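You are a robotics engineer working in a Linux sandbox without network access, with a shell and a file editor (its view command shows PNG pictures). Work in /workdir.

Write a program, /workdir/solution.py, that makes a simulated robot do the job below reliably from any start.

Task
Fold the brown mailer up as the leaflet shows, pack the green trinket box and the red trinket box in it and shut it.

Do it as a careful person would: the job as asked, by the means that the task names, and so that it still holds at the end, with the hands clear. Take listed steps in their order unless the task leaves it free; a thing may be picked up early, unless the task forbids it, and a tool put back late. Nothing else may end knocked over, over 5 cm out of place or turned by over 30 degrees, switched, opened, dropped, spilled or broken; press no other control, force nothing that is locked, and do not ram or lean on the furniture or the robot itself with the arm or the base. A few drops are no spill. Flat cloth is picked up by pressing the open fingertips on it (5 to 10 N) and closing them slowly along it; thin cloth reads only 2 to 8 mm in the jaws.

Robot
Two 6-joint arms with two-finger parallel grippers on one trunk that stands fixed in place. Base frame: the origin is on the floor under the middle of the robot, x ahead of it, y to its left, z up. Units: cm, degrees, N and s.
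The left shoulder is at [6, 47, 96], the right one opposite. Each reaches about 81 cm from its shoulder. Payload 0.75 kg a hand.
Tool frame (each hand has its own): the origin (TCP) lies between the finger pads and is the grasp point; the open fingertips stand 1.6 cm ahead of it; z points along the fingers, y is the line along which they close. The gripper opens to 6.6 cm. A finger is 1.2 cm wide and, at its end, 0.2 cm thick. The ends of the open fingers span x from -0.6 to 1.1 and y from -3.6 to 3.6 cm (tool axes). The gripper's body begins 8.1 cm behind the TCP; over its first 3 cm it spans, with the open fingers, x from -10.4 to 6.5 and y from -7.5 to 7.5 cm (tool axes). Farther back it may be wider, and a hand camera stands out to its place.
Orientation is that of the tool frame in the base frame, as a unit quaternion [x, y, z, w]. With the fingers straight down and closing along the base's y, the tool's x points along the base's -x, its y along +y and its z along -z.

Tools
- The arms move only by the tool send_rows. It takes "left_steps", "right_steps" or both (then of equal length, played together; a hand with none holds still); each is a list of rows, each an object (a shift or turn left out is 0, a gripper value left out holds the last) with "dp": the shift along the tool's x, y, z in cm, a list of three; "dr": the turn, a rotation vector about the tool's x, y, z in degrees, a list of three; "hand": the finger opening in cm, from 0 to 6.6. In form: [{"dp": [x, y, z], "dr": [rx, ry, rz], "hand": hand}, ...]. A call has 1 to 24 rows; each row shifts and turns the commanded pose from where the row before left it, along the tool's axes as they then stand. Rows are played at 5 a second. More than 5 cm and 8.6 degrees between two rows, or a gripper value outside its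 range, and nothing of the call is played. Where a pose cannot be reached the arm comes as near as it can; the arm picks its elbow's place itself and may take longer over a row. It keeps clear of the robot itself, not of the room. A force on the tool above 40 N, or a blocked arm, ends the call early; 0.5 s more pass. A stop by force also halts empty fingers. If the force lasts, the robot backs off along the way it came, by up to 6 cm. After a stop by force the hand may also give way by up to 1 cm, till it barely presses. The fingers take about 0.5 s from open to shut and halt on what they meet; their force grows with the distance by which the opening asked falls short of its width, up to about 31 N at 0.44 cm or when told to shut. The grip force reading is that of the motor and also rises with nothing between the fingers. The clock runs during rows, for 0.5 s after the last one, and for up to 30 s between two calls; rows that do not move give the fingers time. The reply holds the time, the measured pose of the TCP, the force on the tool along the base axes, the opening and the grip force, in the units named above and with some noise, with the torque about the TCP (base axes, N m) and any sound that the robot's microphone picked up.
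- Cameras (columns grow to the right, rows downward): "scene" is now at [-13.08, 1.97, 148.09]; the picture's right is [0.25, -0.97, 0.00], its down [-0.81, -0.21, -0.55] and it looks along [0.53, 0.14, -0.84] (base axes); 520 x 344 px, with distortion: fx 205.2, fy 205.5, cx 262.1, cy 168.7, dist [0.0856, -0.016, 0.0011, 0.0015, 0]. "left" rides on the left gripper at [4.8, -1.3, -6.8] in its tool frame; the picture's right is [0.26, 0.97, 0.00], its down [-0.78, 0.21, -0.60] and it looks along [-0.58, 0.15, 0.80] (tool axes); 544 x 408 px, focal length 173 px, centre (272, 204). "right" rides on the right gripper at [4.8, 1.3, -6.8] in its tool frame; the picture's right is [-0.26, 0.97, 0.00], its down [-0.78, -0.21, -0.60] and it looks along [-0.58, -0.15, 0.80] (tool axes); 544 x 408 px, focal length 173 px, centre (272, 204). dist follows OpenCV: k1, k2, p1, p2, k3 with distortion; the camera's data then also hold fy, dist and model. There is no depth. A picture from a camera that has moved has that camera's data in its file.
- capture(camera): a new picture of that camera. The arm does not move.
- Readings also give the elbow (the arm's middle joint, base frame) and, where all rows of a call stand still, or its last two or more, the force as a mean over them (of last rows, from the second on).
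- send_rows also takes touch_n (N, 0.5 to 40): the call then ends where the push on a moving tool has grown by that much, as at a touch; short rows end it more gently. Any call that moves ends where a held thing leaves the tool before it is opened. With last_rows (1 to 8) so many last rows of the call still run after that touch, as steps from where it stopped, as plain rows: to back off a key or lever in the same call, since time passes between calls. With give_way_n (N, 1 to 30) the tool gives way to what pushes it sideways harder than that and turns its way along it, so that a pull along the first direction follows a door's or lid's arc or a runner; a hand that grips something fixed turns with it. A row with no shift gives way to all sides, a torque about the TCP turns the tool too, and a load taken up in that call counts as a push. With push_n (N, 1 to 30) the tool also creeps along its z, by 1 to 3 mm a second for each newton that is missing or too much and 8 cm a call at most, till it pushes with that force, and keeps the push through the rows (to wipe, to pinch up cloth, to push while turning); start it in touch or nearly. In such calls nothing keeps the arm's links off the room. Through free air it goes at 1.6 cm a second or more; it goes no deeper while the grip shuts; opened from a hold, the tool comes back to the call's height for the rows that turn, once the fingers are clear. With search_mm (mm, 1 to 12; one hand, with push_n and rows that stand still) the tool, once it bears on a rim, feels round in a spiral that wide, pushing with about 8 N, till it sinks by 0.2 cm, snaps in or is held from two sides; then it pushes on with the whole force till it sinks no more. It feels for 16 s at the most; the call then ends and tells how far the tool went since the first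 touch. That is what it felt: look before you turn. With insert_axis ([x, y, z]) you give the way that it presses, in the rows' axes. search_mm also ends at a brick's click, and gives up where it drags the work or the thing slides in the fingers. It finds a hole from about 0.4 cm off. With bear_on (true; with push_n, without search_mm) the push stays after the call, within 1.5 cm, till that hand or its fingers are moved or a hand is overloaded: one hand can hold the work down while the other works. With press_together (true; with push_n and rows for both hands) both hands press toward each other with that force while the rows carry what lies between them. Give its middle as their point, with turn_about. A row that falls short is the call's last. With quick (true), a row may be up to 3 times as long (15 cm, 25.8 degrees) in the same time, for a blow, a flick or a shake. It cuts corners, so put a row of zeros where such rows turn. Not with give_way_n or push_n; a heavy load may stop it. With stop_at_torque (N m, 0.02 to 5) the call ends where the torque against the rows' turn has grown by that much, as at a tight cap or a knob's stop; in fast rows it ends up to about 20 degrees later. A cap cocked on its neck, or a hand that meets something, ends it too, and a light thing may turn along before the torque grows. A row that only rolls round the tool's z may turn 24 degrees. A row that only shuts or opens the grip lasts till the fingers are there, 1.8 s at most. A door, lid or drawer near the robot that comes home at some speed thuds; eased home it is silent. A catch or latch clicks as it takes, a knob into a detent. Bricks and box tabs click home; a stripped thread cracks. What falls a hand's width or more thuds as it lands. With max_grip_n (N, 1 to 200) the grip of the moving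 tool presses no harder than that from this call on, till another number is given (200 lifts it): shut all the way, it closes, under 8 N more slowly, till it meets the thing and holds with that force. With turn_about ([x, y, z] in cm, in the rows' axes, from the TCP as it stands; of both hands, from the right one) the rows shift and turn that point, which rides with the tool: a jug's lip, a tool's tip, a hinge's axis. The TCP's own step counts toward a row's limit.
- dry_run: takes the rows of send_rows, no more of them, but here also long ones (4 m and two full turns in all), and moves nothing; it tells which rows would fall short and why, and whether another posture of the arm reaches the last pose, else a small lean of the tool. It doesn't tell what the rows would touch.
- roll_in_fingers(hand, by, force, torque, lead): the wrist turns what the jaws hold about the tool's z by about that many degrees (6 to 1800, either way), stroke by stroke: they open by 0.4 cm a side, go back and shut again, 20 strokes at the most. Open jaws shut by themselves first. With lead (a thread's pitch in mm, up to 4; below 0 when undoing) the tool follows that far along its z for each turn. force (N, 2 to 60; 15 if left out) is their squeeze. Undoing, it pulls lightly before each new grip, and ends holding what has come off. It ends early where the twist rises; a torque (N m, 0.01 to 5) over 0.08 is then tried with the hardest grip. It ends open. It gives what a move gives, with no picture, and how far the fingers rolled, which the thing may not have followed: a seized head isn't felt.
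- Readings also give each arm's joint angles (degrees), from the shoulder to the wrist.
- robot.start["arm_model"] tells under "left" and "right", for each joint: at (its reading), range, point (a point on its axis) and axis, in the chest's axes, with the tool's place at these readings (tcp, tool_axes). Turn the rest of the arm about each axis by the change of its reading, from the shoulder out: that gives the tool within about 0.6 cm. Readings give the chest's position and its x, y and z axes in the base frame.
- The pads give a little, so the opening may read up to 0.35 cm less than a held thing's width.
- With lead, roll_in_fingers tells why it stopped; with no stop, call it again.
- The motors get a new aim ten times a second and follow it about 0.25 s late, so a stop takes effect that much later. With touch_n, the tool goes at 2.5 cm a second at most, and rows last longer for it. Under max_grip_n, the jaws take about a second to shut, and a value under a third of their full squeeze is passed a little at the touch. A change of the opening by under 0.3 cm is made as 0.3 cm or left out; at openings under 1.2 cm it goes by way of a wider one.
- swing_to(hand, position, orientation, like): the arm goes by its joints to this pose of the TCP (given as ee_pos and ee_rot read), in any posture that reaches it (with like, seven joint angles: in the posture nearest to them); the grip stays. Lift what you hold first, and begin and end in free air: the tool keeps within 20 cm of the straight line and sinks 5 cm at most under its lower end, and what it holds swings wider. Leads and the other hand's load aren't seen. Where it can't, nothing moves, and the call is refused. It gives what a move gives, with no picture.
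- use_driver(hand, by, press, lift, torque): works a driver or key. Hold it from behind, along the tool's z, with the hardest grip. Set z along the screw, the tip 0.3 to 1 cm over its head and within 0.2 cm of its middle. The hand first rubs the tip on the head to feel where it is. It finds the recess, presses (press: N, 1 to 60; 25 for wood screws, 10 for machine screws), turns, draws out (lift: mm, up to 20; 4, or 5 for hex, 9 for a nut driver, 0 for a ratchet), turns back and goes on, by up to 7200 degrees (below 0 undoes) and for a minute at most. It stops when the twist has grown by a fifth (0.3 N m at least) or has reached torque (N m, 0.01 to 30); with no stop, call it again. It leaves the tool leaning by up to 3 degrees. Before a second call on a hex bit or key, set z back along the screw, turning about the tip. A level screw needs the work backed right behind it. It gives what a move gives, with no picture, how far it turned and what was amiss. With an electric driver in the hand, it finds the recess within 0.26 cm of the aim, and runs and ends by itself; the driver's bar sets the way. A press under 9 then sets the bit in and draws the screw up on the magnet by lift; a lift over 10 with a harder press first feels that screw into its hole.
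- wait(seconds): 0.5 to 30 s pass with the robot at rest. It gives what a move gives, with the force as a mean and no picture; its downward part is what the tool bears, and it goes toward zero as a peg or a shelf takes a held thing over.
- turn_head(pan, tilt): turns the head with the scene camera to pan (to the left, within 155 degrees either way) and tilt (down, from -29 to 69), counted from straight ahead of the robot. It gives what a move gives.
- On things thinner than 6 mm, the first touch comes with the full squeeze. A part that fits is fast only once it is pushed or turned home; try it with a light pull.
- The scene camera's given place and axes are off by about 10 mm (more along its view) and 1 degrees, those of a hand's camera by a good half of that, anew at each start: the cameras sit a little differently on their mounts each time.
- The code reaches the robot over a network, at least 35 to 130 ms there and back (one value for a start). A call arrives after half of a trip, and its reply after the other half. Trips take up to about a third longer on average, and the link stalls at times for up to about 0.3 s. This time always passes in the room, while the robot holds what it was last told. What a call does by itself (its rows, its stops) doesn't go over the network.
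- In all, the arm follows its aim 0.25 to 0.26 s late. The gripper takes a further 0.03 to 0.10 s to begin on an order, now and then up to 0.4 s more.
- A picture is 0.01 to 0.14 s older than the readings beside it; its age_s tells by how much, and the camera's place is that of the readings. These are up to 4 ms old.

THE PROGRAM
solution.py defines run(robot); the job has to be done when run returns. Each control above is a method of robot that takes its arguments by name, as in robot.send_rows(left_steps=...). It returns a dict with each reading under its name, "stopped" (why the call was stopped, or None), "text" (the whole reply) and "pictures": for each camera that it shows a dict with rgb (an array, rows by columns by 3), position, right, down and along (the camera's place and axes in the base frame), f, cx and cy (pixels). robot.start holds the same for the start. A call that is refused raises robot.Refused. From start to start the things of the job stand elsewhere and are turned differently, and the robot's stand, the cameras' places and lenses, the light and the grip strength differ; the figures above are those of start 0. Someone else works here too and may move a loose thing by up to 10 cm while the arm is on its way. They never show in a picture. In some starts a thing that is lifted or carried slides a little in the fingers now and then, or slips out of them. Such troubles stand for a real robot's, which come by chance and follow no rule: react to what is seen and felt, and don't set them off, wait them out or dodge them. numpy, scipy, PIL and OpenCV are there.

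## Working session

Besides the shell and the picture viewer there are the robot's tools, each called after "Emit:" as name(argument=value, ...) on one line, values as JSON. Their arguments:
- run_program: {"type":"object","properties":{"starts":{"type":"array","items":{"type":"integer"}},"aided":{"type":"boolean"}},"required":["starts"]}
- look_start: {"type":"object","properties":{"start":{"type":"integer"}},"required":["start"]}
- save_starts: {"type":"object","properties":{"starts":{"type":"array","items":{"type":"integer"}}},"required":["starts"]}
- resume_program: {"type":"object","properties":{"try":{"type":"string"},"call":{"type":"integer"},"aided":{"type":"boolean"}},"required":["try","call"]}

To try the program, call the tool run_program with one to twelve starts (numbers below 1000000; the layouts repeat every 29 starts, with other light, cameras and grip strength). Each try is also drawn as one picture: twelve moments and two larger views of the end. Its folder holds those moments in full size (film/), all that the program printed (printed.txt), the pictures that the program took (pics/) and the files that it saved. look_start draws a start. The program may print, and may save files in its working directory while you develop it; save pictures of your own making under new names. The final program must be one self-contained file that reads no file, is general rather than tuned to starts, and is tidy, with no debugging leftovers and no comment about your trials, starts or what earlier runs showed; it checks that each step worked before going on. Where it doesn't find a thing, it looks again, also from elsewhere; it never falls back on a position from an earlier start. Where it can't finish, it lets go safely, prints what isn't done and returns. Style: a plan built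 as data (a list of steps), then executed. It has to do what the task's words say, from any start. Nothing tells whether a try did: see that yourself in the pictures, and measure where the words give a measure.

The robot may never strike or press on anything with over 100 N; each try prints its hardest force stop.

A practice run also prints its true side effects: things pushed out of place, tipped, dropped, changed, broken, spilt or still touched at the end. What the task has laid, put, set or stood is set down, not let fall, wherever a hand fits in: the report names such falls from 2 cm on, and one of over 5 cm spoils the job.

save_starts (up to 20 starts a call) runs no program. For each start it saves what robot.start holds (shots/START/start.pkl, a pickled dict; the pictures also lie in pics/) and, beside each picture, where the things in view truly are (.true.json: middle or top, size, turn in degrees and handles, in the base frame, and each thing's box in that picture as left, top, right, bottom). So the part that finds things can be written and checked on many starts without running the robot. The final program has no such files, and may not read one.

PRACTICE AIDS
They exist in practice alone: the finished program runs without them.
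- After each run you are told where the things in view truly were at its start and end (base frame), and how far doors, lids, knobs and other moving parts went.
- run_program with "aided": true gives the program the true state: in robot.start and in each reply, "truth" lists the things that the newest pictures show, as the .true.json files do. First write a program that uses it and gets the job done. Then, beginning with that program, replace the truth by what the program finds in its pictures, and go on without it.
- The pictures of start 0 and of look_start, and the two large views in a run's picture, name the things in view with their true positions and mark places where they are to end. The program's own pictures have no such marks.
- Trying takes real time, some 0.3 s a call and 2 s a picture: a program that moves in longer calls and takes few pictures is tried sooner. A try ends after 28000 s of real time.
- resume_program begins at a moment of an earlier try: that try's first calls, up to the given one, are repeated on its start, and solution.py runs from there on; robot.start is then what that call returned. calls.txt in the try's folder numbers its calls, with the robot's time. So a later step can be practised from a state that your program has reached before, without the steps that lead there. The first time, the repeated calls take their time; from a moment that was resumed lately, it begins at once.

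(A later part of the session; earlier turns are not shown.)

```bash
cd /workdir && cat build.sh && cd dev && cat vision.py arm.py
```

```text
#!/bin/bash
# usage: build.sh main.py [statefile]
cd /workdir/dev; cat base.py kin.py model.py vision.py arm.py plan.py scene.py fold.py nip.py push.py wall.py rec.py dbg.py setup.py common.py $EXTRA > ../solution.py
if [ -n "$2" ]; then n=$(basename $2 .txt); echo "RESUME = (${n##*_}, $(cat ../$2))" >> ../solution.py; echo "resume at call ${n##*_}"; fi
cat $1 >> ../solution.py; python3 -m py_compile ../solution.py

FINGER = np.array([[1.491, 1.47, -1.5], [0.863, 0.174, 1.516], [0.863, 0, 1.516], [-0.096, 0, 1.491], [-1.675, 0.429, -3.0]])
def sample(img, uv):
    uv = np.asarray(uv, np.float32); flat = uv.reshape(-1, uv.shape[-2], 2) if uv.ndim > 2 else uv[None]
    out = cv2.remap(img, flat[..., 0], flat[..., 1], cv2.INTER_LINEAR, borderMode=cv2.BORDER_REPLICATE)
    return out.reshape(uv.shape[:-1] + img.shape[2:])
def ramp(x, a, b): return np.clip((x - a) / (b - a), 0, 1)
def chroma(rgb):
    g = np.log(cv2.GaussianBlur(rgb.astype(np.float32), (0, 0), 0.7) + 4)
    return np.dstack([g[..., 0] - g[..., 1], g[..., 1] - g[..., 2]])

class View:
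    """A picture with the place of its camera."""
    def __init__(s, pic, eye, axes):
        s.rgb = pic['rgb']; s.eye = np.array(eye, float); s.axes = np.array(axes, float)
        s.f = np.array([pic['f'], pic.get('fy', pic['f'])]); s.c = np.array([pic['cx'], pic['cy']]) - 0.5
        s.dist = pic.get('dist'); s.eye0, s.axes0 = s.eye.copy(), s.axes.copy()
        s.info = np.diag(1 / np.array([1.5] * 3 + [4.0] * 3) ** 2)
        s.img = cv2.GaussianBlur(s.rgb.astype(np.float32), (0, 0), 0.5); s.hidden = np.zeros(s.rgb.shape[:2], np.uint8)
    def project(s, X):
        x = (np.asarray(X) - s.eye) @ s.axes; u = x[..., :2] / np.maximum(x[..., 2:], 0.05)
        if s.dist is not None:
            k1, k2, p1, p2, k3 = s.dist; a, b = u[..., 0], u[..., 1]; r = np.minimum(a * a + b * b, 3.0); k = 1 + r * (k1 + r * (k2 + r * k3))
            u = np.stack([a * k + 2 * p1 * a * b + p2 * (r + 2 * a * a), b * k + p1 * (r + 2 * b * b) + 2 * p2 * a * b], -1)
        return s.c + s.f * u
    def classify(s, tint=(0, 0)):
        c = chroma(s.rgb) - np.array(tint, np.float32); lum = s.img.mean(-1); seen = 1.0 - s.hidden
        card = ramp(c[..., 0], 0.0, 0.1) * ramp(c[..., 1], 0.03, 0.12) * ramp(c[..., 0], 0.7, 0.55) * ramp(lum, 8, 16)
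        green = ramp(c[..., 0], -0.1, -0.25) * ramp(c[..., 1], -0.12, -0.04) * ramp(lum, 8, 14)
        pale = ramp(lum, 85, 110) * ramp(c[..., 0], 0.12, 0.05)
        s.kind = (np.dstack([card, np.maximum(green, pale), green]) * seen[..., None]).astype(np.float32)
    def inside(s, u, margin=4):
        h, w = s.rgb.shape[:2]
        return (u[..., 0] > margin) & (u[..., 0] < w - 1 - margin) & (u[..., 1] > margin) & (u[..., 1] < h - 1 - margin)

def rim_points(frames, ix):
    R, t = frames[:2]; k = RIM_OWNER[ix]
    return np.einsum('nij,nj->ni', R[k], RIM[ix]) + t[k]
def outline(v, frames):
    """The card's visible contour: rim numbers, pixels, outward normals and whether more card lies behind."""
    R = frames[0][RIM_OWNER]; X = rim_points(frames, slice(None)); d = X - v.eye; z = d @ v.axes[:, 2]
    out = np.einsum('nij,nj->ni', R, RIM_OUT); up = R[:, :, 2] * RIM_FACE[:, None]; u = v.project(X)
    ix = np.flatnonzero(((d * out).sum(1) * (d * up).sum(1) < 0) & (z > 1.5) & v.inside(u))
    X, d, z, u, out, up = X[ix], d[ix], z[ix], u[ix], out[ix], up[ix]
    tang = np.cross(up, out); side = np.cross(d, tang); side /= np.linalg.norm(side, axis=1)[:, None] + 1e-9
    side *= np.sign((side * (out + up)).sum(1))[:, None]
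    t2 = v.project(X + 0.02 * tang) - u; length = np.linalg.norm(t2, axis=1) + 1e-9; n = np.c_[t2[:, 1], -t2[:, 0]] / length[:, None]
    n *= np.sign((n * (v.project(X + 0.02 * side) - u)).sum(1))[:, None]
    px = (z / v.f[0])[:, None]; rays = np.vstack([d, d + side * px * 2.5])
    depth, panel = cast(frames, v.eye, rays); m = len(ix); dist = np.linalg.norm(d, axis=1)
    gap = (depth[m:] - 1) * dist; behind = np.isfinite(gap)
    ok = ((depth[:m] - 1) * dist > -0.25) & (gap > 0.7) & (length > 0.04)
    return ix[ok], u[ok], n[ok], behind[ok]
def find_edges(v, frames, reach, inner=True):
    ix, u, n, behind = outline(v, frames)
    if not inner: ix, u, n, behind = ix[~behind], u[~behind], n[~behind], behind[~behind]
    if len(ix) == 0: return ix, u, n, np.zeros(0)
    s = np.arange(-reach - 3, reach + 4.0); P = u[:, None] + n[:, None] * s[:, None]; t = np.c_[-n[:, 1], n[:, 0]][:, None]
    rgb = sum(sample(v.img, P + k * t) for k in (-1.2, 0, 1.2)) / 3; kind = sample(v.kind, P) * v.inside(P, 0)[..., None]
    before = lambda a: (a[:, 1:-5] + a[:, 2:-4]) / 2; after = lambda a: (a[:, 4:-2] + a[:, 5:-1]) / 2
    card, back = kind[..., 0], kind[..., 1]; lum = np.log(rgb.mean(-1) + 6)
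    step = abs(after(lum) - before(lum)); both = np.minimum(before(card), after(card))
    score = np.where(behind[:, None], both * step / (step + 0.1), before(card) * after(back))
    score = score * (1 - 0.4 * (s[3:-3] / (reach + 0.5)) ** 2); k = score.argmax(1); i = np.arange(len(k))
    win = rgb[i[:, None], k[:, None] + np.arange(7)]; dc = win[:, 5:].mean(1) - win[:, :2].mean(1)
    g = np.maximum((np.diff(win, axis=1) * dc[:, None]).sum(-1), 0); g = np.maximum(g - 0.15 * g.max(1, keepdims=True), 0)
    off = s[k + 3] + (g * (np.arange(6) - 2.5)).sum(1) / (g.sum(1) + 1e-6)
    w = np.where(behind, 0.3 * ramp(score[i, k], 0.25, 0.6), ramp(score[i, k], 0.25, 0.6)); ok = w > 0
    return ix[ok], (u + n * off[:, None])[ok], n[ok], w[ok]

def fit(m, views, spread, reaches=(12, 8, 5, 3, 3), move=(1.0, 3.0), lift=(0.02, 0.1), inner=True):
    """Fit the mailer and the cameras' places to the edges in the views. Returns the mailer and its covariance."""
    m0, m = m, m.copy(); n = len(NAMES); size = 5 + n + 6 * len(views); deg = math.pi / 180
    sd = np.r_[move[0], move[0], lift[0], lift[1], lift[1], move[1], [spread.get(k, spread.get('*', 0.01)) for k in NAMES[1:]]]
    for reach in reaches:
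        frames = m.frames(); found = [find_edges(v, frames, reach, inner and reach < 9) for v in views]
        for it in range(3):
            frames = m.frames(); H = np.zeros((size, size)); g = np.zeros(size); own = np.arange(5 + n)
            H[own, own] = 1 / sd ** 2; g[own] = np.r_[m.pos - m0.pos, rv(m.R @ m0.R.T), (m.ang - m0.ang)[1:]] / sd ** 2
            for j, (v, (ix, target, normal, w)) in enumerate(zip(views, found)):
                cam = 5 + n + 6 * j + np.arange(6); H[np.ix_(cam, cam)] += v.info
                g[cam] += v.info @ np.r_[v.eye - v.eye0, rv(v.axes @ v.axes0.T)]
                v.support = 0.0; v.hits = np.zeros(n)
                if len(ix) == 0: continue
                X = rim_points(frames, ix); u = v.project(X); r = ((u - target) * normal).sum(1)
                G = np.stack([((v.project(X + 0.01 * e) - u) * normal).sum(1) * 100 for e in np.eye(3)], 1)
                hinge = (np.cross(X[:, None] - frames[3][None, 1:], G[:, None]) * frames[2][None, 1:]).sum(-1) * LINEAGE[RIM_OWNER[ix], 1:]
                J = np.c_[G, np.cross(X - m.pos, G) * deg, hinge * deg, -G, -np.cross(X - v.eye, G) * deg]
                scale = max(0.8, reach / 3.5); W = w / (1 + (r / scale) ** 2) ** 2 / (1.2 * scale ** 0.5) ** 2
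                both = np.r_[own, cam]; H[np.ix_(both, both)] += J.T @ (J * W[:, None]); g[both] += J.T @ (W * r)
                v.hits = np.bincount(RIM_OWNER[ix], w * (abs(r) < 1.2), n); v.support = float(v.hits.sum())
            d = -np.linalg.solve(H, g)
            m.pos += d[:3]; m.R = rot(d[3:6]) @ m.R; m.ang[1:] += d[6:5 + n]
            for v, e in zip(views, d[5 + n:].reshape(-1, 6)):
                v.eye = v.eye + e[:3]; v.axes = rot(e[3:]) @ v.axes
    return m, np.linalg.inv(H)

TIP = np.array([0.38, 0, 1.51])
STIFF = np.radians([75, 275, 235, 52, 190, 25])
class Trouble(Exception):
    pass
def jacobian(h, q, point=None):
    p, R, ax, pt = chain(h, q); p = p + R @ TIP if point is None else point
    return np.vstack([np.cross(ax, p - pt).T * math.pi / 180, ax.T])

def wrench(force=None, at=(0, 0, 0), moment=0.0):
    """Force and moment about the point between the fingertips, for a force that acts that far from it."""
    force = np.zeros(3) if force is None else np.asarray(force, float)
    return force if len(force) == 6 else np.r_[force, np.cross(at, force) + moment]

class Arm:
    """One arm. Its poses are true poses of the point between the fingertips."""
    def __init__(s, h):
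        s.h = h; s.zero = np.zeros(6); s.base = np.zeros(3); s.tip = TIP.copy(); s.cam_p = CAM_P[h]; s.cam_R = CAM_R[h]
        s.band = np.array([0.2, 0.6, 0.25, 0.17, 0.12, 0.24]); s.sag = np.zeros(6); s.side = np.zeros(6); s.load = np.zeros(3)
    def read(s, rep):
        s.raw = np.array(rep[s.h + '_ee_pos'], float), Rot.from_quat(rep[s.h + '_ee_rot']).as_matrix()
        j = joints(rep, s.h); q = ik(s.h, *s.raw); s.q = j if q is None or abs(q - j).max() > 1 else q
        s.opening = rep[s.h + '_opening']; s.force = np.array(rep[s.h + '_ft_force'], float); s.moment = 100 * np.array(rep[s.h + '_moment'], float)
    def pose(s, q=None):
        p, R = chain(s.h, (s.q if q is None else q) + s.zero)[:2]; return p + R @ s.tip + s.base, R
    def solve(s, p, R):
        q = ik(s.h, np.asarray(p) - R @ s.tip - s.base, R); return None if q is None else q - s.zero
    def camera(s, q=None):
        p, R = s.pose(q); return p + R @ (s.cam_p - TIP), R @ s.cam_R
    def give(s, q, load):
        return jacobian(s.h, q).T @ (load * np.repeat([180 / math.pi, 1], 3)) / 100 / STIFF
    def aims(s, path, loads):
        """Joint commands that make up for sag and friction and press with the given loads."""
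        out, side, last = [], s.side.copy(), s.goal
        for q, load in zip(path, loads):
            push, before = s.give(q, wrench(load)), s.give(last, wrench(s.load))
            side = np.clip(side + (q - last + push - before) / 0.15, -1, 1); last, s.load = q, wrench(load)
            out.append(q + push + s.sag + s.band * side)
        s.side, s.goal = side, last
        return out

class Rig:
    """The robot, seen as two calibrated arms."""
    def __init__(s, robot):
        s.robot = robot; s.left, s.right = s.arms = Arm('left'), Arm('right'); s.take(robot.start)
        for a in s.arms: s.sync(a)
    def other(s, a): return s.arms[a is s.left]
    def take(s, rep, tag=''):
        if 'left_ee_pos' in rep:
            s.last = rep
            for a in s.arms: a.read(rep)
        record(s, rep, tag)
        return rep
    def sync(s, a):
        a.cmd, a.goal, a.side, a.load = a.raw, a.q.copy(), np.zeros(6), np.zeros(3)
    def swing(s, a, q):
        p, R = chain(a.h, q)[:2]
        s.take(s.robot.swing_to(hand=a.h, position=p.tolist(), orientation=Rot.from_matrix(R).as_quat().tolist(), like=[q[0], q[1], 0, *q[2:]]))
        s.sync(a); a.cmd, a.goal = (p, R), np.array(q, float)
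    def play(s, plans, **options):
        """plans: {arm: [(joints, opening or None, load)]}, one entry for each row."""
        n = max(len(p) for p in plans.values())
        plans = {a: p + [(p[-1][0], None, p[-1][2])] * (n - len(p)) for a, p in plans.items()}
        aims = {a: [chain(a.h, q)[:2] for q in a.aims([r[0] for r in p], [r[2] for r in p])] for a, p in plans.items()}
        script = []
        for i in range(n):
            gaps = {a: (aims[a][i][0] - a.cmd[0], rv(aims[a][i][1] @ a.cmd[1].T)) for a in plans}
            parts = math.ceil(max(max(np.linalg.norm(d) / 4.9, np.linalg.norm(w) / 8.4, 0.1) for d, w in gaps.values()))
            for _ in range(parts):
                script.append({})
                for a, (d, w) in gaps.items():
                    pos, R = a.cmd; a.cmd = pos + d / parts, rot(w / parts) @ R
                    script[-1][a] = row = {'dp': (R.T @ d / parts).tolist(), 'dr': (R.T @ w / parts).tolist()}
                    if plans[a][i][1] is not None: row['hand'] = float(np.clip(plans[a][i][1], 0, 6.6))
            for a in plans: a.cmd = aims[a][i]
        for i in range(0, len(script), 24):
            steps = {a.h + '_steps': [row[a] for row in script[i:i + 24]] for a in plans}
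            rep = s.take(s.robot.send_rows(**steps, **options))
            short = [a for a in plans if any(k.startswith(a.h + ' hand out of reach') for k in rep)]
            if rep['stopped'] or short:
                log('STOP', rep['stopped'], [v for k, v in rep.items() if 'out of reach' in k])
                for a in s.arms if rep['stopped'] else short: s.sync(a)
                return False
        return True
    def rows(s, a, marks, speed=3.5, turn=6.0, straight=True):
        """Rows through the marks (position, axes[, opening[, load]]), straight or by the joints."""
        out, q0, load0 = [], a.goal, wrench(a.load)
        for mark in marks:
            p, R, opening, load = (*mark, None, None)[:4]; load = wrench(load)
            q1 = a.solve(p, R); p0, R0 = a.pose(q0); w = rv(R @ R0.T)
            if q1 is None: raise Trouble('a pose is out of reach')
            if straight:
                n = max(1, math.ceil(max(np.linalg.norm(p - p0) / speed, np.linalg.norm(w) / turn, np.linalg.norm((load - load0)[:3]) / 4) - 1e-6))
                path = [a.solve(p0 + (p - p0) * t, rot(w * t) @ R0) for t in np.arange(1, n + 1) / n]
                if any(q is None for q in path): raise Trouble('a path is out of reach')
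            else:
                path = s.blend(a, q0, q1, speed, turn); n = len(path)
            out += [(q, opening if i == 0 else None, load0 + (load - load0) * (i + 1) / n) for i, q in enumerate(path)]
            q0, load0 = q1, load
        return out
    def blend(s, a, q0, q1, speed=3.5, turn=6.0):
        poses = [a.pose(q0 + (q1 - q0) * t) for t in np.linspace(0, 1, 9)]
        n = max(1, math.ceil(8 * max(max(np.linalg.norm(u[0] - v[0]) / speed, np.linalg.norm(rv(u[1].T @ v[1])) / turn) for u, v in zip(poses, poses[1:]))))
        return [q0 + (q1 - q0) * (i + 1) / n for i in range(n)]
    def move(s, a, marks, speed=3.5, turn=6.0, straight=True, **options):
        return s.play({a: s.rows(a, marks, speed, turn, straight)}, **options)
    def settle(s, a, tol=0.1, tries=4):
        """In free air: bring the tool to its goal, and learn how the arm sags here."""
        for _ in range(tries):
            miss = a.goal - a.q; off = jacobian(a.h, a.q) @ miss
            if np.linalg.norm(off[:3]) < tol and np.linalg.norm(off[3:]) < 1.0: return
            back = miss * a.side < 0
            a.sag = a.sag + miss * np.where(back, 0.5, 1.0)
            a.side = np.where(abs(miss) > 0.08, np.sign(miss), a.side)
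            s.play({a: [(a.goal, None, np.zeros(3))]})
    def grip(s, a, opening, **options):
        return s.play({a: [(a.goal, opening, a.load), (a.goal, None, a.load)]}, **options)
    def picture(s, name, tag=''):
        return s.take(s.robot.capture(camera=name), tag)['pictures'][name]
    def view(s, a, pic=None, sure=(0.12, 0.25), tag=''):
        v = View(pic or s.picture(a.h, tag), *a.camera()); v.info = np.diag(1 / np.repeat(sure, 3) ** 2); v.arm = a; v.q = a.q.copy()
        v.hidden = finger_mask(a, v, a.opening); v.classify()
        return v

def finger_pixels(h, mount, X, view):
    x = (X - CAM_P[h] - mount[:3]) @ (rot(mount[3:]) @ CAM_R[h]); return view.c + view.f * x[..., :2] / x[..., 2:]
def finger_edges(h, mount, opening, view):
    U, N = [], []
    for side in (1, -1):
        P = (FINGER + [0, opening / 2, 0]) * [1, side, 1]
        for i, t in ((0, np.linspace(0.06, 0.94, 14)), (2, np.linspace(0.25, 0.75, 5)), (3, np.linspace(0.06, 0.94, 18))):
            u = finger_pixels(h, mount, P[i] + (P[i + 1] - P[i]) * t[:, None], view); d = unit(u[-1] - u[0])
            U.append(u); N.append(np.tile(np.array([-d[1], d[0]]) * side, (len(t), 1)))
    return np.vstack(U), np.vstack(N)
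def finger_mask(a, view, opening):
    mask = np.zeros(view.rgb.shape[:2], np.uint8)
    body = np.vstack([FINGER, [[1.5, 0.3, -1.5], [2.3, 0.5, -3.2], [2.3, 2.2, -3.2], [-1.9, 2.2, -4.4], [-1.9, 0.6, -4.4], [2.4, 0.6, -5.8], [2.4, 2.2, -5.8]]])
    for side in (1, -1):
        x = ((body + [0, opening / 2, 0]) * [1, side, 1] - a.cam_p) @ a.cam_R; u = view.c + view.f * x[:, :2] / np.maximum(x[:, 2:], 0.4)
        for part in (u[:6], u[[0, 4, 5, 6, 7, 8, 9, 10, 11]]): cv2.fillConvexPoly(mask, cv2.convexHull(np.round(part).astype(np.int32)), 1)
    return cv2.dilate(mask, np.ones((3, 3), np.uint8))
def find_mount(a, shots):
    """Where the camera sits on the hand, from the fingers' outline. shots: [(opening, view)]."""
    view = shots[0][1]; groups = {}
    for opening, v in shots: groups.setdefault(round(opening), []).append((opening, v.rgb))
    images = [(np.mean([o for o, _ in g]), np.max([im for _, im in g], 0).astype(np.float32).mean(-1)) for g in groups.values()]
    mount, rng = np.zeros(6), np.random.default_rng(0); sd = np.array([0.55, 0.55, 0.6, 0.45, 0.45, 0.45])
    for width, spread, count in ((5, 1.0, 700), (3, 0.3, 250), (1.5, 0.1, 200)):
        soft = [(o, cv2.GaussianBlur(np.log(g + 10), (0, 0), width * 0.7)) for o, g in images]
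        def score(x):
            edges = [(g, *finger_edges(a.h, x, o, view)) for o, g in soft]
            return sum(np.clip(sample(g, U + N * width) - sample(g, U - N * width), -1, 1).sum() for g, U, N in edges)
        best = score(mount)
        for i in range(count):
            x = rng.normal(size=6) * sd * spread if spread == 1 and i < 400 else mount + rng.normal(size=6) * sd * spread * 0.3
            if score(x) > best: best, mount = score(x), x
    for reach in (7, 5, 3, 3):
        found, t = [], np.arange(-reach, reach + 0.01, 0.25)
        for o, g in images:
            U, N = finger_edges(a.h, mount, o, view); line = sample(cv2.GaussianBlur(g, (0, 0), 0.6), U[:, None] + N[:, None] * t[:, None])
            d = line[:, 4:] - line[:, :-4]; top = d.max(1, keepdims=True)
            w = np.maximum(d - 0.6 * top, 0) * (abs(np.arange(d.shape[1]) - d.argmax(1)[:, None]) < 6)
            found.append((o, U + N * ((w * t[2:-2]).sum(1) / (w.sum(1) + 1e-9))[:, None], N, ramp(top[:, 0], 5, 20)))
        miss = lambda x: np.concatenate([((finger_edges(a.h, x, o, view)[0] - T) * N).sum(1) * w for o, T, N, w in found] + [0.3 * x / sd])
        for _ in range(3):
            r = miss(mount); J = np.array([(miss(mount + 1e-3 * e) - r) * 1e3 for e in np.eye(6)]).T
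            w = 1 / (1 + (r * 5 / reach) ** 2); w[-6:] = 1; mount = mount - np.linalg.solve(J.T @ (J * w[:, None]), J.T @ (w * r))
    a.cam_p, a.cam_R = CAM_P[a.h] + mount[:3], rot(mount[3:]) @ CAM_R[a.h]
    log('mount', a.h, mount, np.median(abs(r)))
    return np.median(abs(r)) < 0.6

def calibrate(rig, m, views):
    """Joint offsets of both arms and the flat blank's place, from views of it."""
    n = 12; sd = np.r_[5.0, 5, 10, np.tile([2.0, 1.2, 1.5, 3.5, 3, 2.5] + [0.1] * 3 + [0.06] * 3, 2)]; x = np.zeros(3 + 2 * n); m0 = m.copy()
    def apply(x):
        for a, y in zip(rig.arms, x[3:].reshape(2, n)): a.zero, a.base, a.tip = y[:6], y[6:9], TIP + y[9:]
        return Mailer(m0.pos + [x[0], x[1], 0], Rz(x[2]) @ m0.R)
    for reaches, sure in (((36, 26, 18, 12, 8, 5, 3), (1.5, 4.0)), ((14, 9, 6, 4, 3), (0.7, 1.5)), ((5, 3, 3), (0.7, 1.5))):
        seen = []
        for v in views:
            v.eye0, v.axes0 = v.eye, v.axes = v.arm.camera(v.q); v.info = np.diag(1 / np.repeat(sure, 3) ** 2)
            C = fit(m, [v], {}, reaches, (1e-3, 1e-3), (1e-3, 1e-3), False)[1][-6:, -6:]
            if v.support > 30: seen.append((v, (v.eye - m.pos) @ m.R, m.R.T @ v.axes, np.linalg.cholesky(np.linalg.inv(4 * C + np.diag(np.repeat([0.05, 0.1], 3) ** 2))).T))
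        def miss(x):
            mm = apply(x); out = []
            for v, eye, axes, W in seen:
                e, A = v.arm.camera(v.q); out.append(W @ np.r_[e - mm.pos - mm.R @ eye, rv(A @ (mm.R @ axes).T)])
            return np.array(out).reshape(-1, 6)
        for it in range(8):
            r = miss(x); J = np.array([(miss(x + 1e-2 * e) - r).ravel() * 100 for e in np.eye(len(x))]).T
            size = np.linalg.norm(r, axis=1); w = np.repeat(1 / (1 + (size / max(3.0, 1.5 * np.median(size))) ** 2) ** 2, 6)
            x = x - np.linalg.solve(J.T @ (J * w[:, None]) + np.diag(1 / sd ** 2), J.T @ (w * r.ravel()) + x / sd ** 2)
        m = apply(x); log('cal', size.round(1), [int(v.support) for v in views])
    log('cal', m, x[3:15], x[15:])
    return m, [sum(v.arm is a and e < 5 for (v, *_), e in zip(seen, size)) for a in rig.arms]
```

```bash
cd /workdir/dev && cat plan.py fold.py nip.py
```

```text
LIMITS = np.array([[-170, 170], [-100, 68], [10, 170], [-168, 168], [12, 122], [-168, 168]])
def _skin():
    g = np.mgrid[-20:20:0.9, -11:27:0.9].reshape(2, -1).T; k = LABELS[((g[:, 1] + 13) * 20).astype(int), ((g[:, 0] + 21) * 20).astype(int)]
    half = len(RIM) // 2
    return np.vstack([np.c_[g, 0 * k][k >= 0], RIM[:half] * [1, 1, 0]]), np.r_[k[k >= 0], RIM_OWNER[:half]]
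SKIN, SKIN_OWNER = _skin()
def skin(m):
    R, t = m.frames()[:2]; return np.einsum('nij,nj->ni', R[SKIN_OWNER], SKIN) + t[SKIN_OWNER]
BODY = np.array([[-0.5, 0, -10.35, 1.8, 7.5, 1.1], [-5.3, 0, -13.1, 5.9, 2.3, 2.2], [3.4, 0, -9.9, 2.6, 2.4, 1.0], [-1, 0, -20, 3.4, 3.8, 5.0]])
BODY_POINTS = np.vstack([b[:3] + b[3:] * np.stack(np.meshgrid(*[np.linspace(-1, 1, int(h / 1.6) + 2) for h in b[3:]]), -1).reshape(-1, 3) for b in BODY])
@functools.lru_cache(None)
def finger_points(opening, step=0.25):
    s = np.r_[np.arange(-0.1, 3, step), np.arange(3, 7.6, 2 * step)]
    return np.vstack([np.c_[x, b * (opening / 2 + y), -s] for x in (np.minimum(0.5 + 0.26 * s, 2.2), -np.minimum(0.5 + 0.4 * s, 3.0)) for b in (1, -1) for y in (0.095 * s, np.minimum(0.22 + 0.43 * s, 2.5))])
def hand_gaps(X, opening):
    """Distances of points (in the tool's axes, from between the fingertips) to the fingers and to the hand's body."""
    u, s, big = abs(X[:, 1]) - opening / 2, -X[:, 2], np.maximum; t = np.minimum(s, 6.3); x = abs(X[:, 0] + 0.07 * t) - 0.5 - 0.33 * t
    finger = big(big(big(0.095 * s - u, (u - 0.22 - 0.43 * s) * 0.92), big(u - 2.5, x * 0.95)), big(-0.1 - s, s - 9.3))
    return finger, functools.reduce(np.minimum, [box_gap(X - b[:3], b[3:]) for b in BODY])
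def box_gap(X, half):
    d = abs(X) - half; return np.maximum(np.maximum(d[:, 0], d[:, 1]), d[:, 2])
def bulk(a, q, opening):
    """Points of the fingers, the hand's body and the forearm's middle line."""
    p, R, _, pt = chain(a.h, q + a.zero); p = p + R @ a.tip + a.base
    return p + finger_points(round(opening, 1), 0.5) @ R.T, p + BODY_POINTS @ R.T, pt[2] + (pt[3] - pt[2]) * np.linspace(0, 1, 13)[:, None], p, R
def sweep(a, poses):
    """The room that an arm takes up in several postures (joints, opening), thinned out."""
    parts = [bulk(a, q, o) for q, o in poses]; thin = lambda X, size: X[np.unique(np.round(X / size), axis=0, return_index=True)[1]]
    return thin(np.vstack([x for b in parts for x in b[:2]]), 1.2), thin(np.vstack([b[2] for b in parts]), 2.0)

class World:
    """What the arms have to keep clear of: the mailer, and other things as boxes (centre, axes, half size)."""
    def __init__(s, m):
        s.m = m; s.things = {'platform': (np.array([0, 0, 74.0]), np.eye(3), np.array([18.8, 70, 9.3]))}
    def gaps(s, a, q, opening, cloud, touch, other):
        fingers, body, arm, p, R = bulk(a, q, opening)
        def near(X):
            X = (X - p) @ R; ok = box_gap(X - [-2, 0, -12], np.array([12.5, 11.5, 15])) < 0; return ok, hand_gaps(X[ok], opening)
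        yield min(body[:, 2].min() - TABLE_Z - 1.2, 9 if 'table' in touch else fingers[:, 2].min() - TABLE_Z - 0.2)
        if other:
            f, b = near(other[0])[1]; yield min(b.min(initial=9) - 1.7, f.min(initial=9) - 1.0)
            yield min(np.min(hand_gaps((other[1] - p) @ R, opening)) - 6.0, cdist(np.vstack(other), arm[4::2]).min() - 6.0)
        ok, (f, b) = near(cloud[0]); allowed = np.array([n in touch for n in NAMES])
        yield min(b.min(initial=9) - 0.7, f[~allowed[cloud[1][ok]]].min(initial=9) - 0.4)
        for name, (c, A, half) in s.things.items():
            yield min(box_gap((body - c) @ A, half).min() - 1.0, box_gap((arm - c) @ A, half).min() - 5.0,
                      9 if name in touch else box_gap((fingers - c) @ A, half).min() - 0.6)
    def room(s, a, q, opening, cloud, touch=(), other=None, least=-np.inf):
        """By how much the arm is clearer than it has to be. touch: what the fingers may meet."""
        room = 9.0
        for gap in s.gaps(a, q, opening, cloud, touch, other):
            room = min(room, gap)
            if room < least: break
        return room

class Mark:
    """A pose on a stroke, with the mailer's shape there and what the fingers may touch."""
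    def __init__(s, p, R, opening, m, touch=(), load=None):
        s.p, s.R, s.opening, s.m, s.touch, s.load = p, R, opening, m, touch, np.zeros(3) if load is None else load
    def __iter__(s): return iter((s.p, s.R, s.opening, s.load))
def cloud_of(m):
    if isinstance(m, tuple): return m
    key = (m.pos.tobytes(), m.R.tobytes(), m.ang.tobytes())
    if getattr(m, 'key', None) != key: m.key, m.cloud = key, (skin(m), SKIN_OWNER)
    return m.cloud
def joined(shapes):
    X, k = map(np.concatenate, zip(*map(cloud_of, shapes))); ix = np.unique(np.c_[np.round(X / 0.6), k], axis=0, return_index=True)[1]
    return X[ix], k[ix]
def strain(q):
    """How awkward a posture is: stretched, near a joint's stop or near the wrist's dead point."""
    return (max(0, 45 - q[2]) / 20) ** 2 + (max(0, 30 - q[4]) / 14) ** 2 + (max(0, q[1] - 58) / 9) ** 2 + (max(0, abs(q[5]) - 130) / 50) ** 2 + (max(0, q[2] - 140) / 15) ** 2
def postures(a, marks):
    out = []
    for k in marks:
        q = a.solve(k.p, k.R)
        if q is None or (q < LIMITS[:, 0]).any() or (q > LIMITS[:, 1]).any() or (out and abs(q - out[-1]).max() > 100): return None
        out.append(q)
    return out
def tightness(gap): return 2.5 * max(0, 1 - gap) ** 2
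def best_strokes(world, options, other=None, count=1, least=-0.25, limit=np.inf):
    """The cheapest clear strokes. options: (cost, arm, function that gives the marks or None[, the strain already counted])."""
    found = []
    for cost, a, make, *known in sorted(options, key=lambda o: o[0]):
        bar = found[count - 1][0] if len(found) >= count else limit
        if cost >= bar: break
        marks = make(); qs = marks and postures(a, marks)
        if not qs: continue
        cost += max(map(strain, qs)) - (known[0] if known else 0); gap = 1.0
        for k, q in list(zip(marks, qs))[::-1]:
            if gap < least or cost + tightness(gap) >= bar: break
            gap = min(gap, world.room(a, q, k.opening, cloud_of(k.m), k.touch, other, least))
        if gap >= least and cost + tightness(gap) < bar: found = sorted(found + [(cost + tightness(gap), a, marks, gap)], key=lambda o: o[0])
    return found
@functools.lru_cache(None)
def attitudes(leans=(0, 12, 24, 36, 48), turn=30):
    return [(lean, rot(lean * np.array([cosd(az), sind(az), 0])) @ np.diag([-1.0, 1, -1]) @ Rz(spin))
            for lean in leans for az in range(0, 360 if lean else 1, 30) for spin in range(0, 360, turn)]
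def reach_cost(a, p, R):
    q = a.solve(p, R); return np.inf if q is None or (q < LIMITS[:, 0] - 6).any() or (q > LIMITS[:, 1] + 6).any() else strain(q)

def raised(a, q, height, radius=99.0):
    """The posture with the fingertips at least that high, and the wrist no farther out than radius."""
    p, R = a.pose(q); p = p + max(0, TABLE_Z + height - p[2]) * UP; w = p - R[:, 2] * (HAND + 1.5) - SH[a.h]
    r = math.hypot(*w[:2]); p[:2] -= w[:2] / r * max(0, r - min(radius, math.sqrt(max(58.5 ** 2 - w[2] ** 2, 100))))
    up = a.solve(p, R)
    return q if up is None or abs(up - q).max() > 110 or (up < LIMITS[:, 0] - 4).any() or (up > LIMITS[:, 1] + 3).any() else up
def route(world, a, q1, opening, other):
    """Postures that lead from the arm's goal to q1 through free air."""
    cloud = cloud_of(world.m); q0 = a.goal; wide = max(opening, a.opening); best = (-np.inf, None)
    room = lambda q: min(world.room(a, q, o, cloud, (), other) for o in {round(opening, 1), round(a.opening, 1)})
    ends = [(a.pose(q)[0], room(q)) for q in (q0, q1)]
    for h0, h1, radius in [(0, 0, 99)] + [(h, k, r) for r in (99, 40, 28) for h, k in ((10, 10), (17, 17), (26, 0), (0, 26), (26, 26), (32, 32))]:
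        via = [q0, raised(a, q0, h0), raised(a, q0, h0, radius), raised(a, q1, h1, radius), raised(a, q1, h1), q1]; worst = np.inf
        for u, v in zip(via, via[1:]):
            n = int(abs((v - u) * [1, 1, 0.9, 0.4, 0.45, 0.25]).max() / 1.6)
            for t in np.arange(1, n + 1) / max(n, 1):
                q = u + (v - u) * t; p = a.pose(q)[0]
                need = min([1.5] + [g - 0.3 + 0.2 * np.linalg.norm(p - e) for e, g in ends]); worst = min(worst, room(q) - need)
                if worst < best[0]: break
        if worst > best[0]: best = worst, [v for u, v in zip(via, via[1:]) if abs(v - u).max() > 0.01]
        if worst >= 0: break
    if best[0] < -1.4: raise Trouble('no free way for the %s arm' % a.h)
    return best[1]
def travel(rig, world, a, q1, opening):
    b = rig.other(a); rows, q0 = [], a.goal
    for q in route(world, a, q1, opening, sweep(b, [(b.q, b.opening)])):
        rows += [(v, None, np.zeros(3)) for v in rig.blend(a, q0, q)]; q0 = q
    rows += [(q1, None, np.zeros(3))]; rows[len(rows) // 2] = (rows[len(rows) // 2][0], opening, np.zeros(3))
    if not rig.play({a: rows}): raise Trouble('the %s arm was stopped on its way' % a.h)

TOP = TABLE_Z + THICK
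def lowest(R, opening):
    """The fingers' lowest point, from between the fingertips."""
    P = finger_points(opening) @ R.T; return P[P[:, 2].argmin()]
def hold_options(a, m, cloud, spots, panel='floor'):
    def make(p, R):
        p = p - lowest(R, 0)[2] * UP
        return [Mark(p + 2.5 * UP - 0.5 * R[:, 2], R, 0, m), Mark(p, R, 0, cloud, ('floor', panel, 'table'))]
    for cost, x, y in spots:
        p = m.at(panel, x, y, THICK / 2)
        for lean, R in attitudes((0, 14, 28, 42), 45):
            e = reach_cost(a, p, R)
            if e < 3: yield cost + (lean / 45) ** 2 + e, a, lambda p=p, R=R: make(p, R), e
def wall_holds(a, m, cloud, spots):
    """The jaws take the front wall from above and press it down."""
    up = m.copy(F=max(m['F'], 88))
    def make(x, R): return [Mark(m.at('F', x, -9.0) - 4 * R[:, 2], R, 2.6, m), Mark(m.at('F', x, -9.0), R, 2.6, m, ('F',)), Mark(up.at('F', x, -9.0), R, 0.3, cloud, ('F',))]
    for cost, x in spots:
        for side in (0, 15, -15, 30, -30, 42, -42):
            for out in (0, 10):
                for flip in (1, -1): yield cost + (side / 40) ** 2 + out / 30, a, lambda x=x, R=m.R @ rot([out, 0, 0]) @ rot([0, side, 0]) @ frame(-UP, y=[0, flip, 0]): make(x, R)
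def holds_for(m, floor=(), wall=()):
    def options(b, marks):
        cloud = joined([k.m for k in marks]); return list(hold_options(b, m, cloud, floor)) + list(wall_holds(b, m, cloud, wall))
    return options
def plan_pair(rig, world, options, holders, what='', count=4):
    """A stroke for one hand and a place where the other one holds the mailer down meanwhile."""
    best, holds, options = None, {}, list(options)
    strokes = [x for arm in rig.arms for x in best_strokes(world, [o for o in options if o[1] is arm], count=count, limit=8)]
    for cost, a, marks, gap in sorted(strokes, key=lambda x: x[0]):
        if best and cost + 0.2 > best[0]: break
        if a not in holds: holds[a] = holders(rig.other(a), marks)
        hold = best_strokes(world, holds[a], sweep(a, [(a.solve(k.p, k.R), k.opening) for k in marks]), limit=best[0] - cost if best else 6)
        if hold: best = cost + hold[0][0], a, marks, hold[0][2], gap, hold[0][3]
    if best is None: raise Trouble('no room for both hands to ' + what)
    QUIET or log('plan', what, best[1].h, 'cost %.2f gaps %.2f %.2f' % (best[0], *best[4:]), 'z', best[2][1].R[:, 2] @ world.m.R, 'x', best[2][1].R[:, 0] @ world.m.R, 'hold', (best[3][-1].p - world.m.pos) @ world.m.R, best[3][-1].R[:, 2] @ world.m.R)
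    return (*best[1:4], best[0])
def go_to(rig, world, a, mark, tol=0.12):
    travel(rig, world, a, a.solve(mark.p, mark.R), mark.opening); rig.settle(a, tol)
def hold_down(rig, world, a, marks, force):
    go_to(rig, world, a, marks[0], 0.2); p, R = marks[1].p, marks[1].R
    rig.move(a, [(p + 0.7 * UP, R)], speed=0.8); rig.move(a, [(p, R, None, -force * UP)], speed=0.4)
def let_go(rig, a, marks):
    rig.move(a, [(marks[1].p + 0.2 * UP, marks[1].R), marks[0]], speed=1.0)

def hook_axes(d, forward, side, flip):
    """Tool axes for a finger whose inner face pushes along d."""
    e = np.cross(UP, d); return rot(side * d) @ rot(-forward * e) @ frame(-UP, y=d * flip)
def hook_point(R, d, opening):
    """The lowest point on the inner edge of that finger's tip, from between the fingertips."""
    y = -np.sign(R[:, 1] @ d) * opening / 2; P = np.array([[x, y, 0.1] for x in (-0.5, 0.5)]) @ R.T
    return np.r_[P.mean(0)[:2], lowest(R, opening)[2]]
WORLD = []; QUIET = []

def toe(R, d, opening):
    """The lowest point of the fingertip that is farther along d, from between the fingertips."""
    y = np.sign(R[:, 1] @ d); P = np.array([[x, y * (opening / 2 + t), 0.1] for x in (-0.55, 0.55) for t in (0, 0.2)]) @ R.T
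    return np.r_[P[::2].mean(0)[:2], P[:, 2].min()]
def tilt_of(R, d): return math.degrees(math.atan2(-R[2, 1], R[:, 1] @ d) if R[:, 1] @ d > 0 else math.atan2(R[2, 1], -R[:, 1] @ d))
def on_toe(f, d, R, opening, force=0.0, moment=0.0, hand=None):
    off = toe(R, d, opening); return f - off, R, hand, wrench(-force * UP, off, moment * np.cross(UP, d))
def rock(rig, a, d, tilt, force, moment, keep=None):
    """Tilt the hand about its front fingertip, which stays pressed down. Ends early if the jaws shut to under keep."""
    e = np.cross(UP, d)
    for _ in range(6):
        p, R = a.pose(); left = tilt - tilt_of(R, d)
        if abs(left) < 1.5: break
        step = np.clip(left, -19, 19); n = math.ceil(abs(step) / 4.8); f = p + toe(R, d, a.opening); a.goal = a.q.copy()
        rig.move(a, [on_toe(f, d, rot(e * step * (i + 1) / n) @ R, a.opening, force, moment) for i in range(n)])
        trace(rig, a, 'rock %.1f' % tilt_of(a.pose()[1], d))
        if keep is not None and a.opening < keep: return False
    return True
def stand(rig, a, f, d, R, opening, force):
    """Set both fingertips down, the front one at f, and share the force between them."""
    e = np.cross(UP, d); p = f - toe(R, d, opening); turn = -0.4
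    rig.move(a, [(p + 0.7 * UP, R)], speed=0.8); rig.settle(a)
    for _ in range(5):
        rig.move(a, [(p - 0.1 * UP, rot(turn * e) @ R, None, -force * UP)], speed=0.3); lever = -(a.moment @ e) / force
        trace(rig, a, 'stand %.1f lever %.1f' % (tilt_of(a.pose()[1], d), lever))
        if -0.8 < lever < 2.2: break
        turn += np.clip(0.09 * (0.8 - lever), -0.5, 0.5)
def jaws(rig, a, d, opening, force, moment, step=0.5, **options):
    """Open or shut the jaws while the front fingertip stays pressed down where it is."""
    p, R = a.pose(); f = p + toe(R, d, a.opening); a.goal = a.q.copy(); n = math.ceil(abs(opening - a.opening) / step + 0.01)
    rig.move(a, [on_toe(f, d, R, o, force, moment, o) for o in np.linspace(a.opening, opening, n + 1)[1:]], **options); trace(rig, a, 'jaws')

FLAPS = {'F': ((0, 1), 5.65, 5.32, (-2.6, 2.6, -4.5, 4.5)), 'be': ((1, 0), 8.0, 5.35, (7.9,)), 'i': ((1, 0), 14.3, 5.27, (0.0, -0.8, 0.8))}
def nip_options(rig, m, name, behind, ends):
    """Strokes that take a flap by its edge, with the other fingertip behind its crease, and tilt it up."""
    _, crease, reach, spots = FLAPS[name if name == 'F' else name[1:]]; sx = -1 if name[0] == 'l' else 1; rest = m[name]
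    d = m.R[:, 1] if name == 'F' else -sx * m.R[:, 0]; e = np.cross(UP, d); opening = min(6.55, reach * cosd(rest) + behind + 0.5 + 0.008 * rest)
    touch = (name, PANELS[name][0], 'floor', name[0] + 'o', 'table')
    def make(f, R):
        at = lambda tilt, o, s, lift=0.0, touch=touch: Mark(f - toe(rot(tilt * e) @ R, d, o) + lift * UP, rot(tilt * e) @ R, o, s, touch)
        marks = [at(0, opening, m, 2.2 + reach * sind(rest), ()), at(0, opening, m), at(28, opening - 0.5, m.copy(**{name: rest + 28})), at(52, opening - 0.5, m.copy(**{name: rest + 52}))]
        return marks + [at(52, o, m.copy(**{name: angle})) for o, angle in ends]
    for k, y in enumerate(spots):
        f = m.at('floor', *((y, behind - crease) if name == 'F' else (sx * (crease - behind), y)), THICK / 2)
        for a in rig.arms:
            for side in (0, 8, -8, 16, -16, 24, -24):
                for flip in (1, -1):
                    yield 0.1 * k + (side / 14) ** 2, a, lambda f=f, R=rot(side * d) @ frame(-UP, y=flip * d): make(f, R)
def make_room(rig, w, a, marks):
    """Take the other arm away if it stands in the way of these marks."""
    b = rig.other(a); taken = sweep(a, [(a.solve(k.p, k.R), k.opening) for k in marks])
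    if w.room(b, b.q, b.opening, cloud_of(w.m), (), taken) < 3: stand_by(rig, w, b)
def stand_by(rig, w, a):
    p = np.array([31, 46 * -SIGN[a.h] - 6, 103.0]); travel(rig, w, a, a.solve(p, stance(a.h, p, 5, 0, 0)), a.opening)
def choose(w, options, what):
    found = best_strokes(w, list(options), limit=9)
    if not found: raise Trouble('no room to ' + what)
    cost, a, marks, gap = found[0]; choose.cost = cost; QUIET or log('plan', what, a.h, 'cost %.2f gap %.2f' % (cost, gap), 'z', marks[1].R[:, 2] @ w.m.R, 'x', marks[1].R[:, 0] @ w.m.R)
    return a, marks
def nip(rig, w, name, behind, over=False):
    m = w.m; a, marks = choose(w, nip_options(rig, m, name, behind, [(2.5, 125), (0.3, 150)] if over else []), 'nip ' + name); make_room(rig, w, a, marks)
    d = m.R[:, 1] if name == 'F' else m.R[:, 0] * (1 if name[0] == 'l' else -1); e = np.cross(UP, d); k = marks[1]; R, o = k.R, k.opening; f = k.p + toe(R, d, o); flat = m[name] < 12
    M = CREASE[name[-1]] * 25; go_to(rig, w, a, marks[0])
    if flat: R = rot(-2.5 * e) @ R; stand(rig, a, f, d, R, o, 18)
    else:
        rig.move(a, [on_toe(f + 0.7 * UP, d, R, o)], speed=1.2); rig.settle(a); rig.move(a, [on_toe(f - 0.1 * UP, d, R, o, 18)], speed=0.3); trace(rig, a, 'land')
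    for _ in range(2):
        p, R = a.pose(); f = p + toe(R, d, a.opening); a.goal = a.q.copy(); o = a.opening - 0.6
        load = wrench(-20 * UP, 0.8 * d) if flat else on_toe(f, d, R, o, 20, 0)[3]
        rig.play({a: [(a.solve(*on_toe(f, d, R, a.opening + (o - a.opening) * t)[:2]), 0, load) for t in (0.3, 0.65, 1)]}, max_grip_n=20 if flat else 14); trace(rig, a, 'shut')
        if rig.last[a.h + '_grip_force'] > 11: break
    held = rock(rig, a, d, 55, 18, 0.8 * M, a.opening - 0.6); trace(rig, a, 'top', True)
    if over:
        for o in (4.5, 3.2, 2.0, 1.0, 0.0):
            if o < a.opening: jaws(rig, a, d, o, 24, M, max_grip_n=200)
        trace(rig, a, 'over', True); jaws(rig, a, d, 3.0, 18, 0.5 * M, 0.7)
    jaws(rig, a, d, 6.6, 12, 0, 0.7); p, R = a.pose(); a.goal = a.q.copy()
    rig.move(a, [(p + 0.1 * UP, R), (p - 2.5 * R[:, 2], R), (p - 3 * R[:, 2] + 4 * UP, R)], speed=1.5); look(rig, w, a)
```

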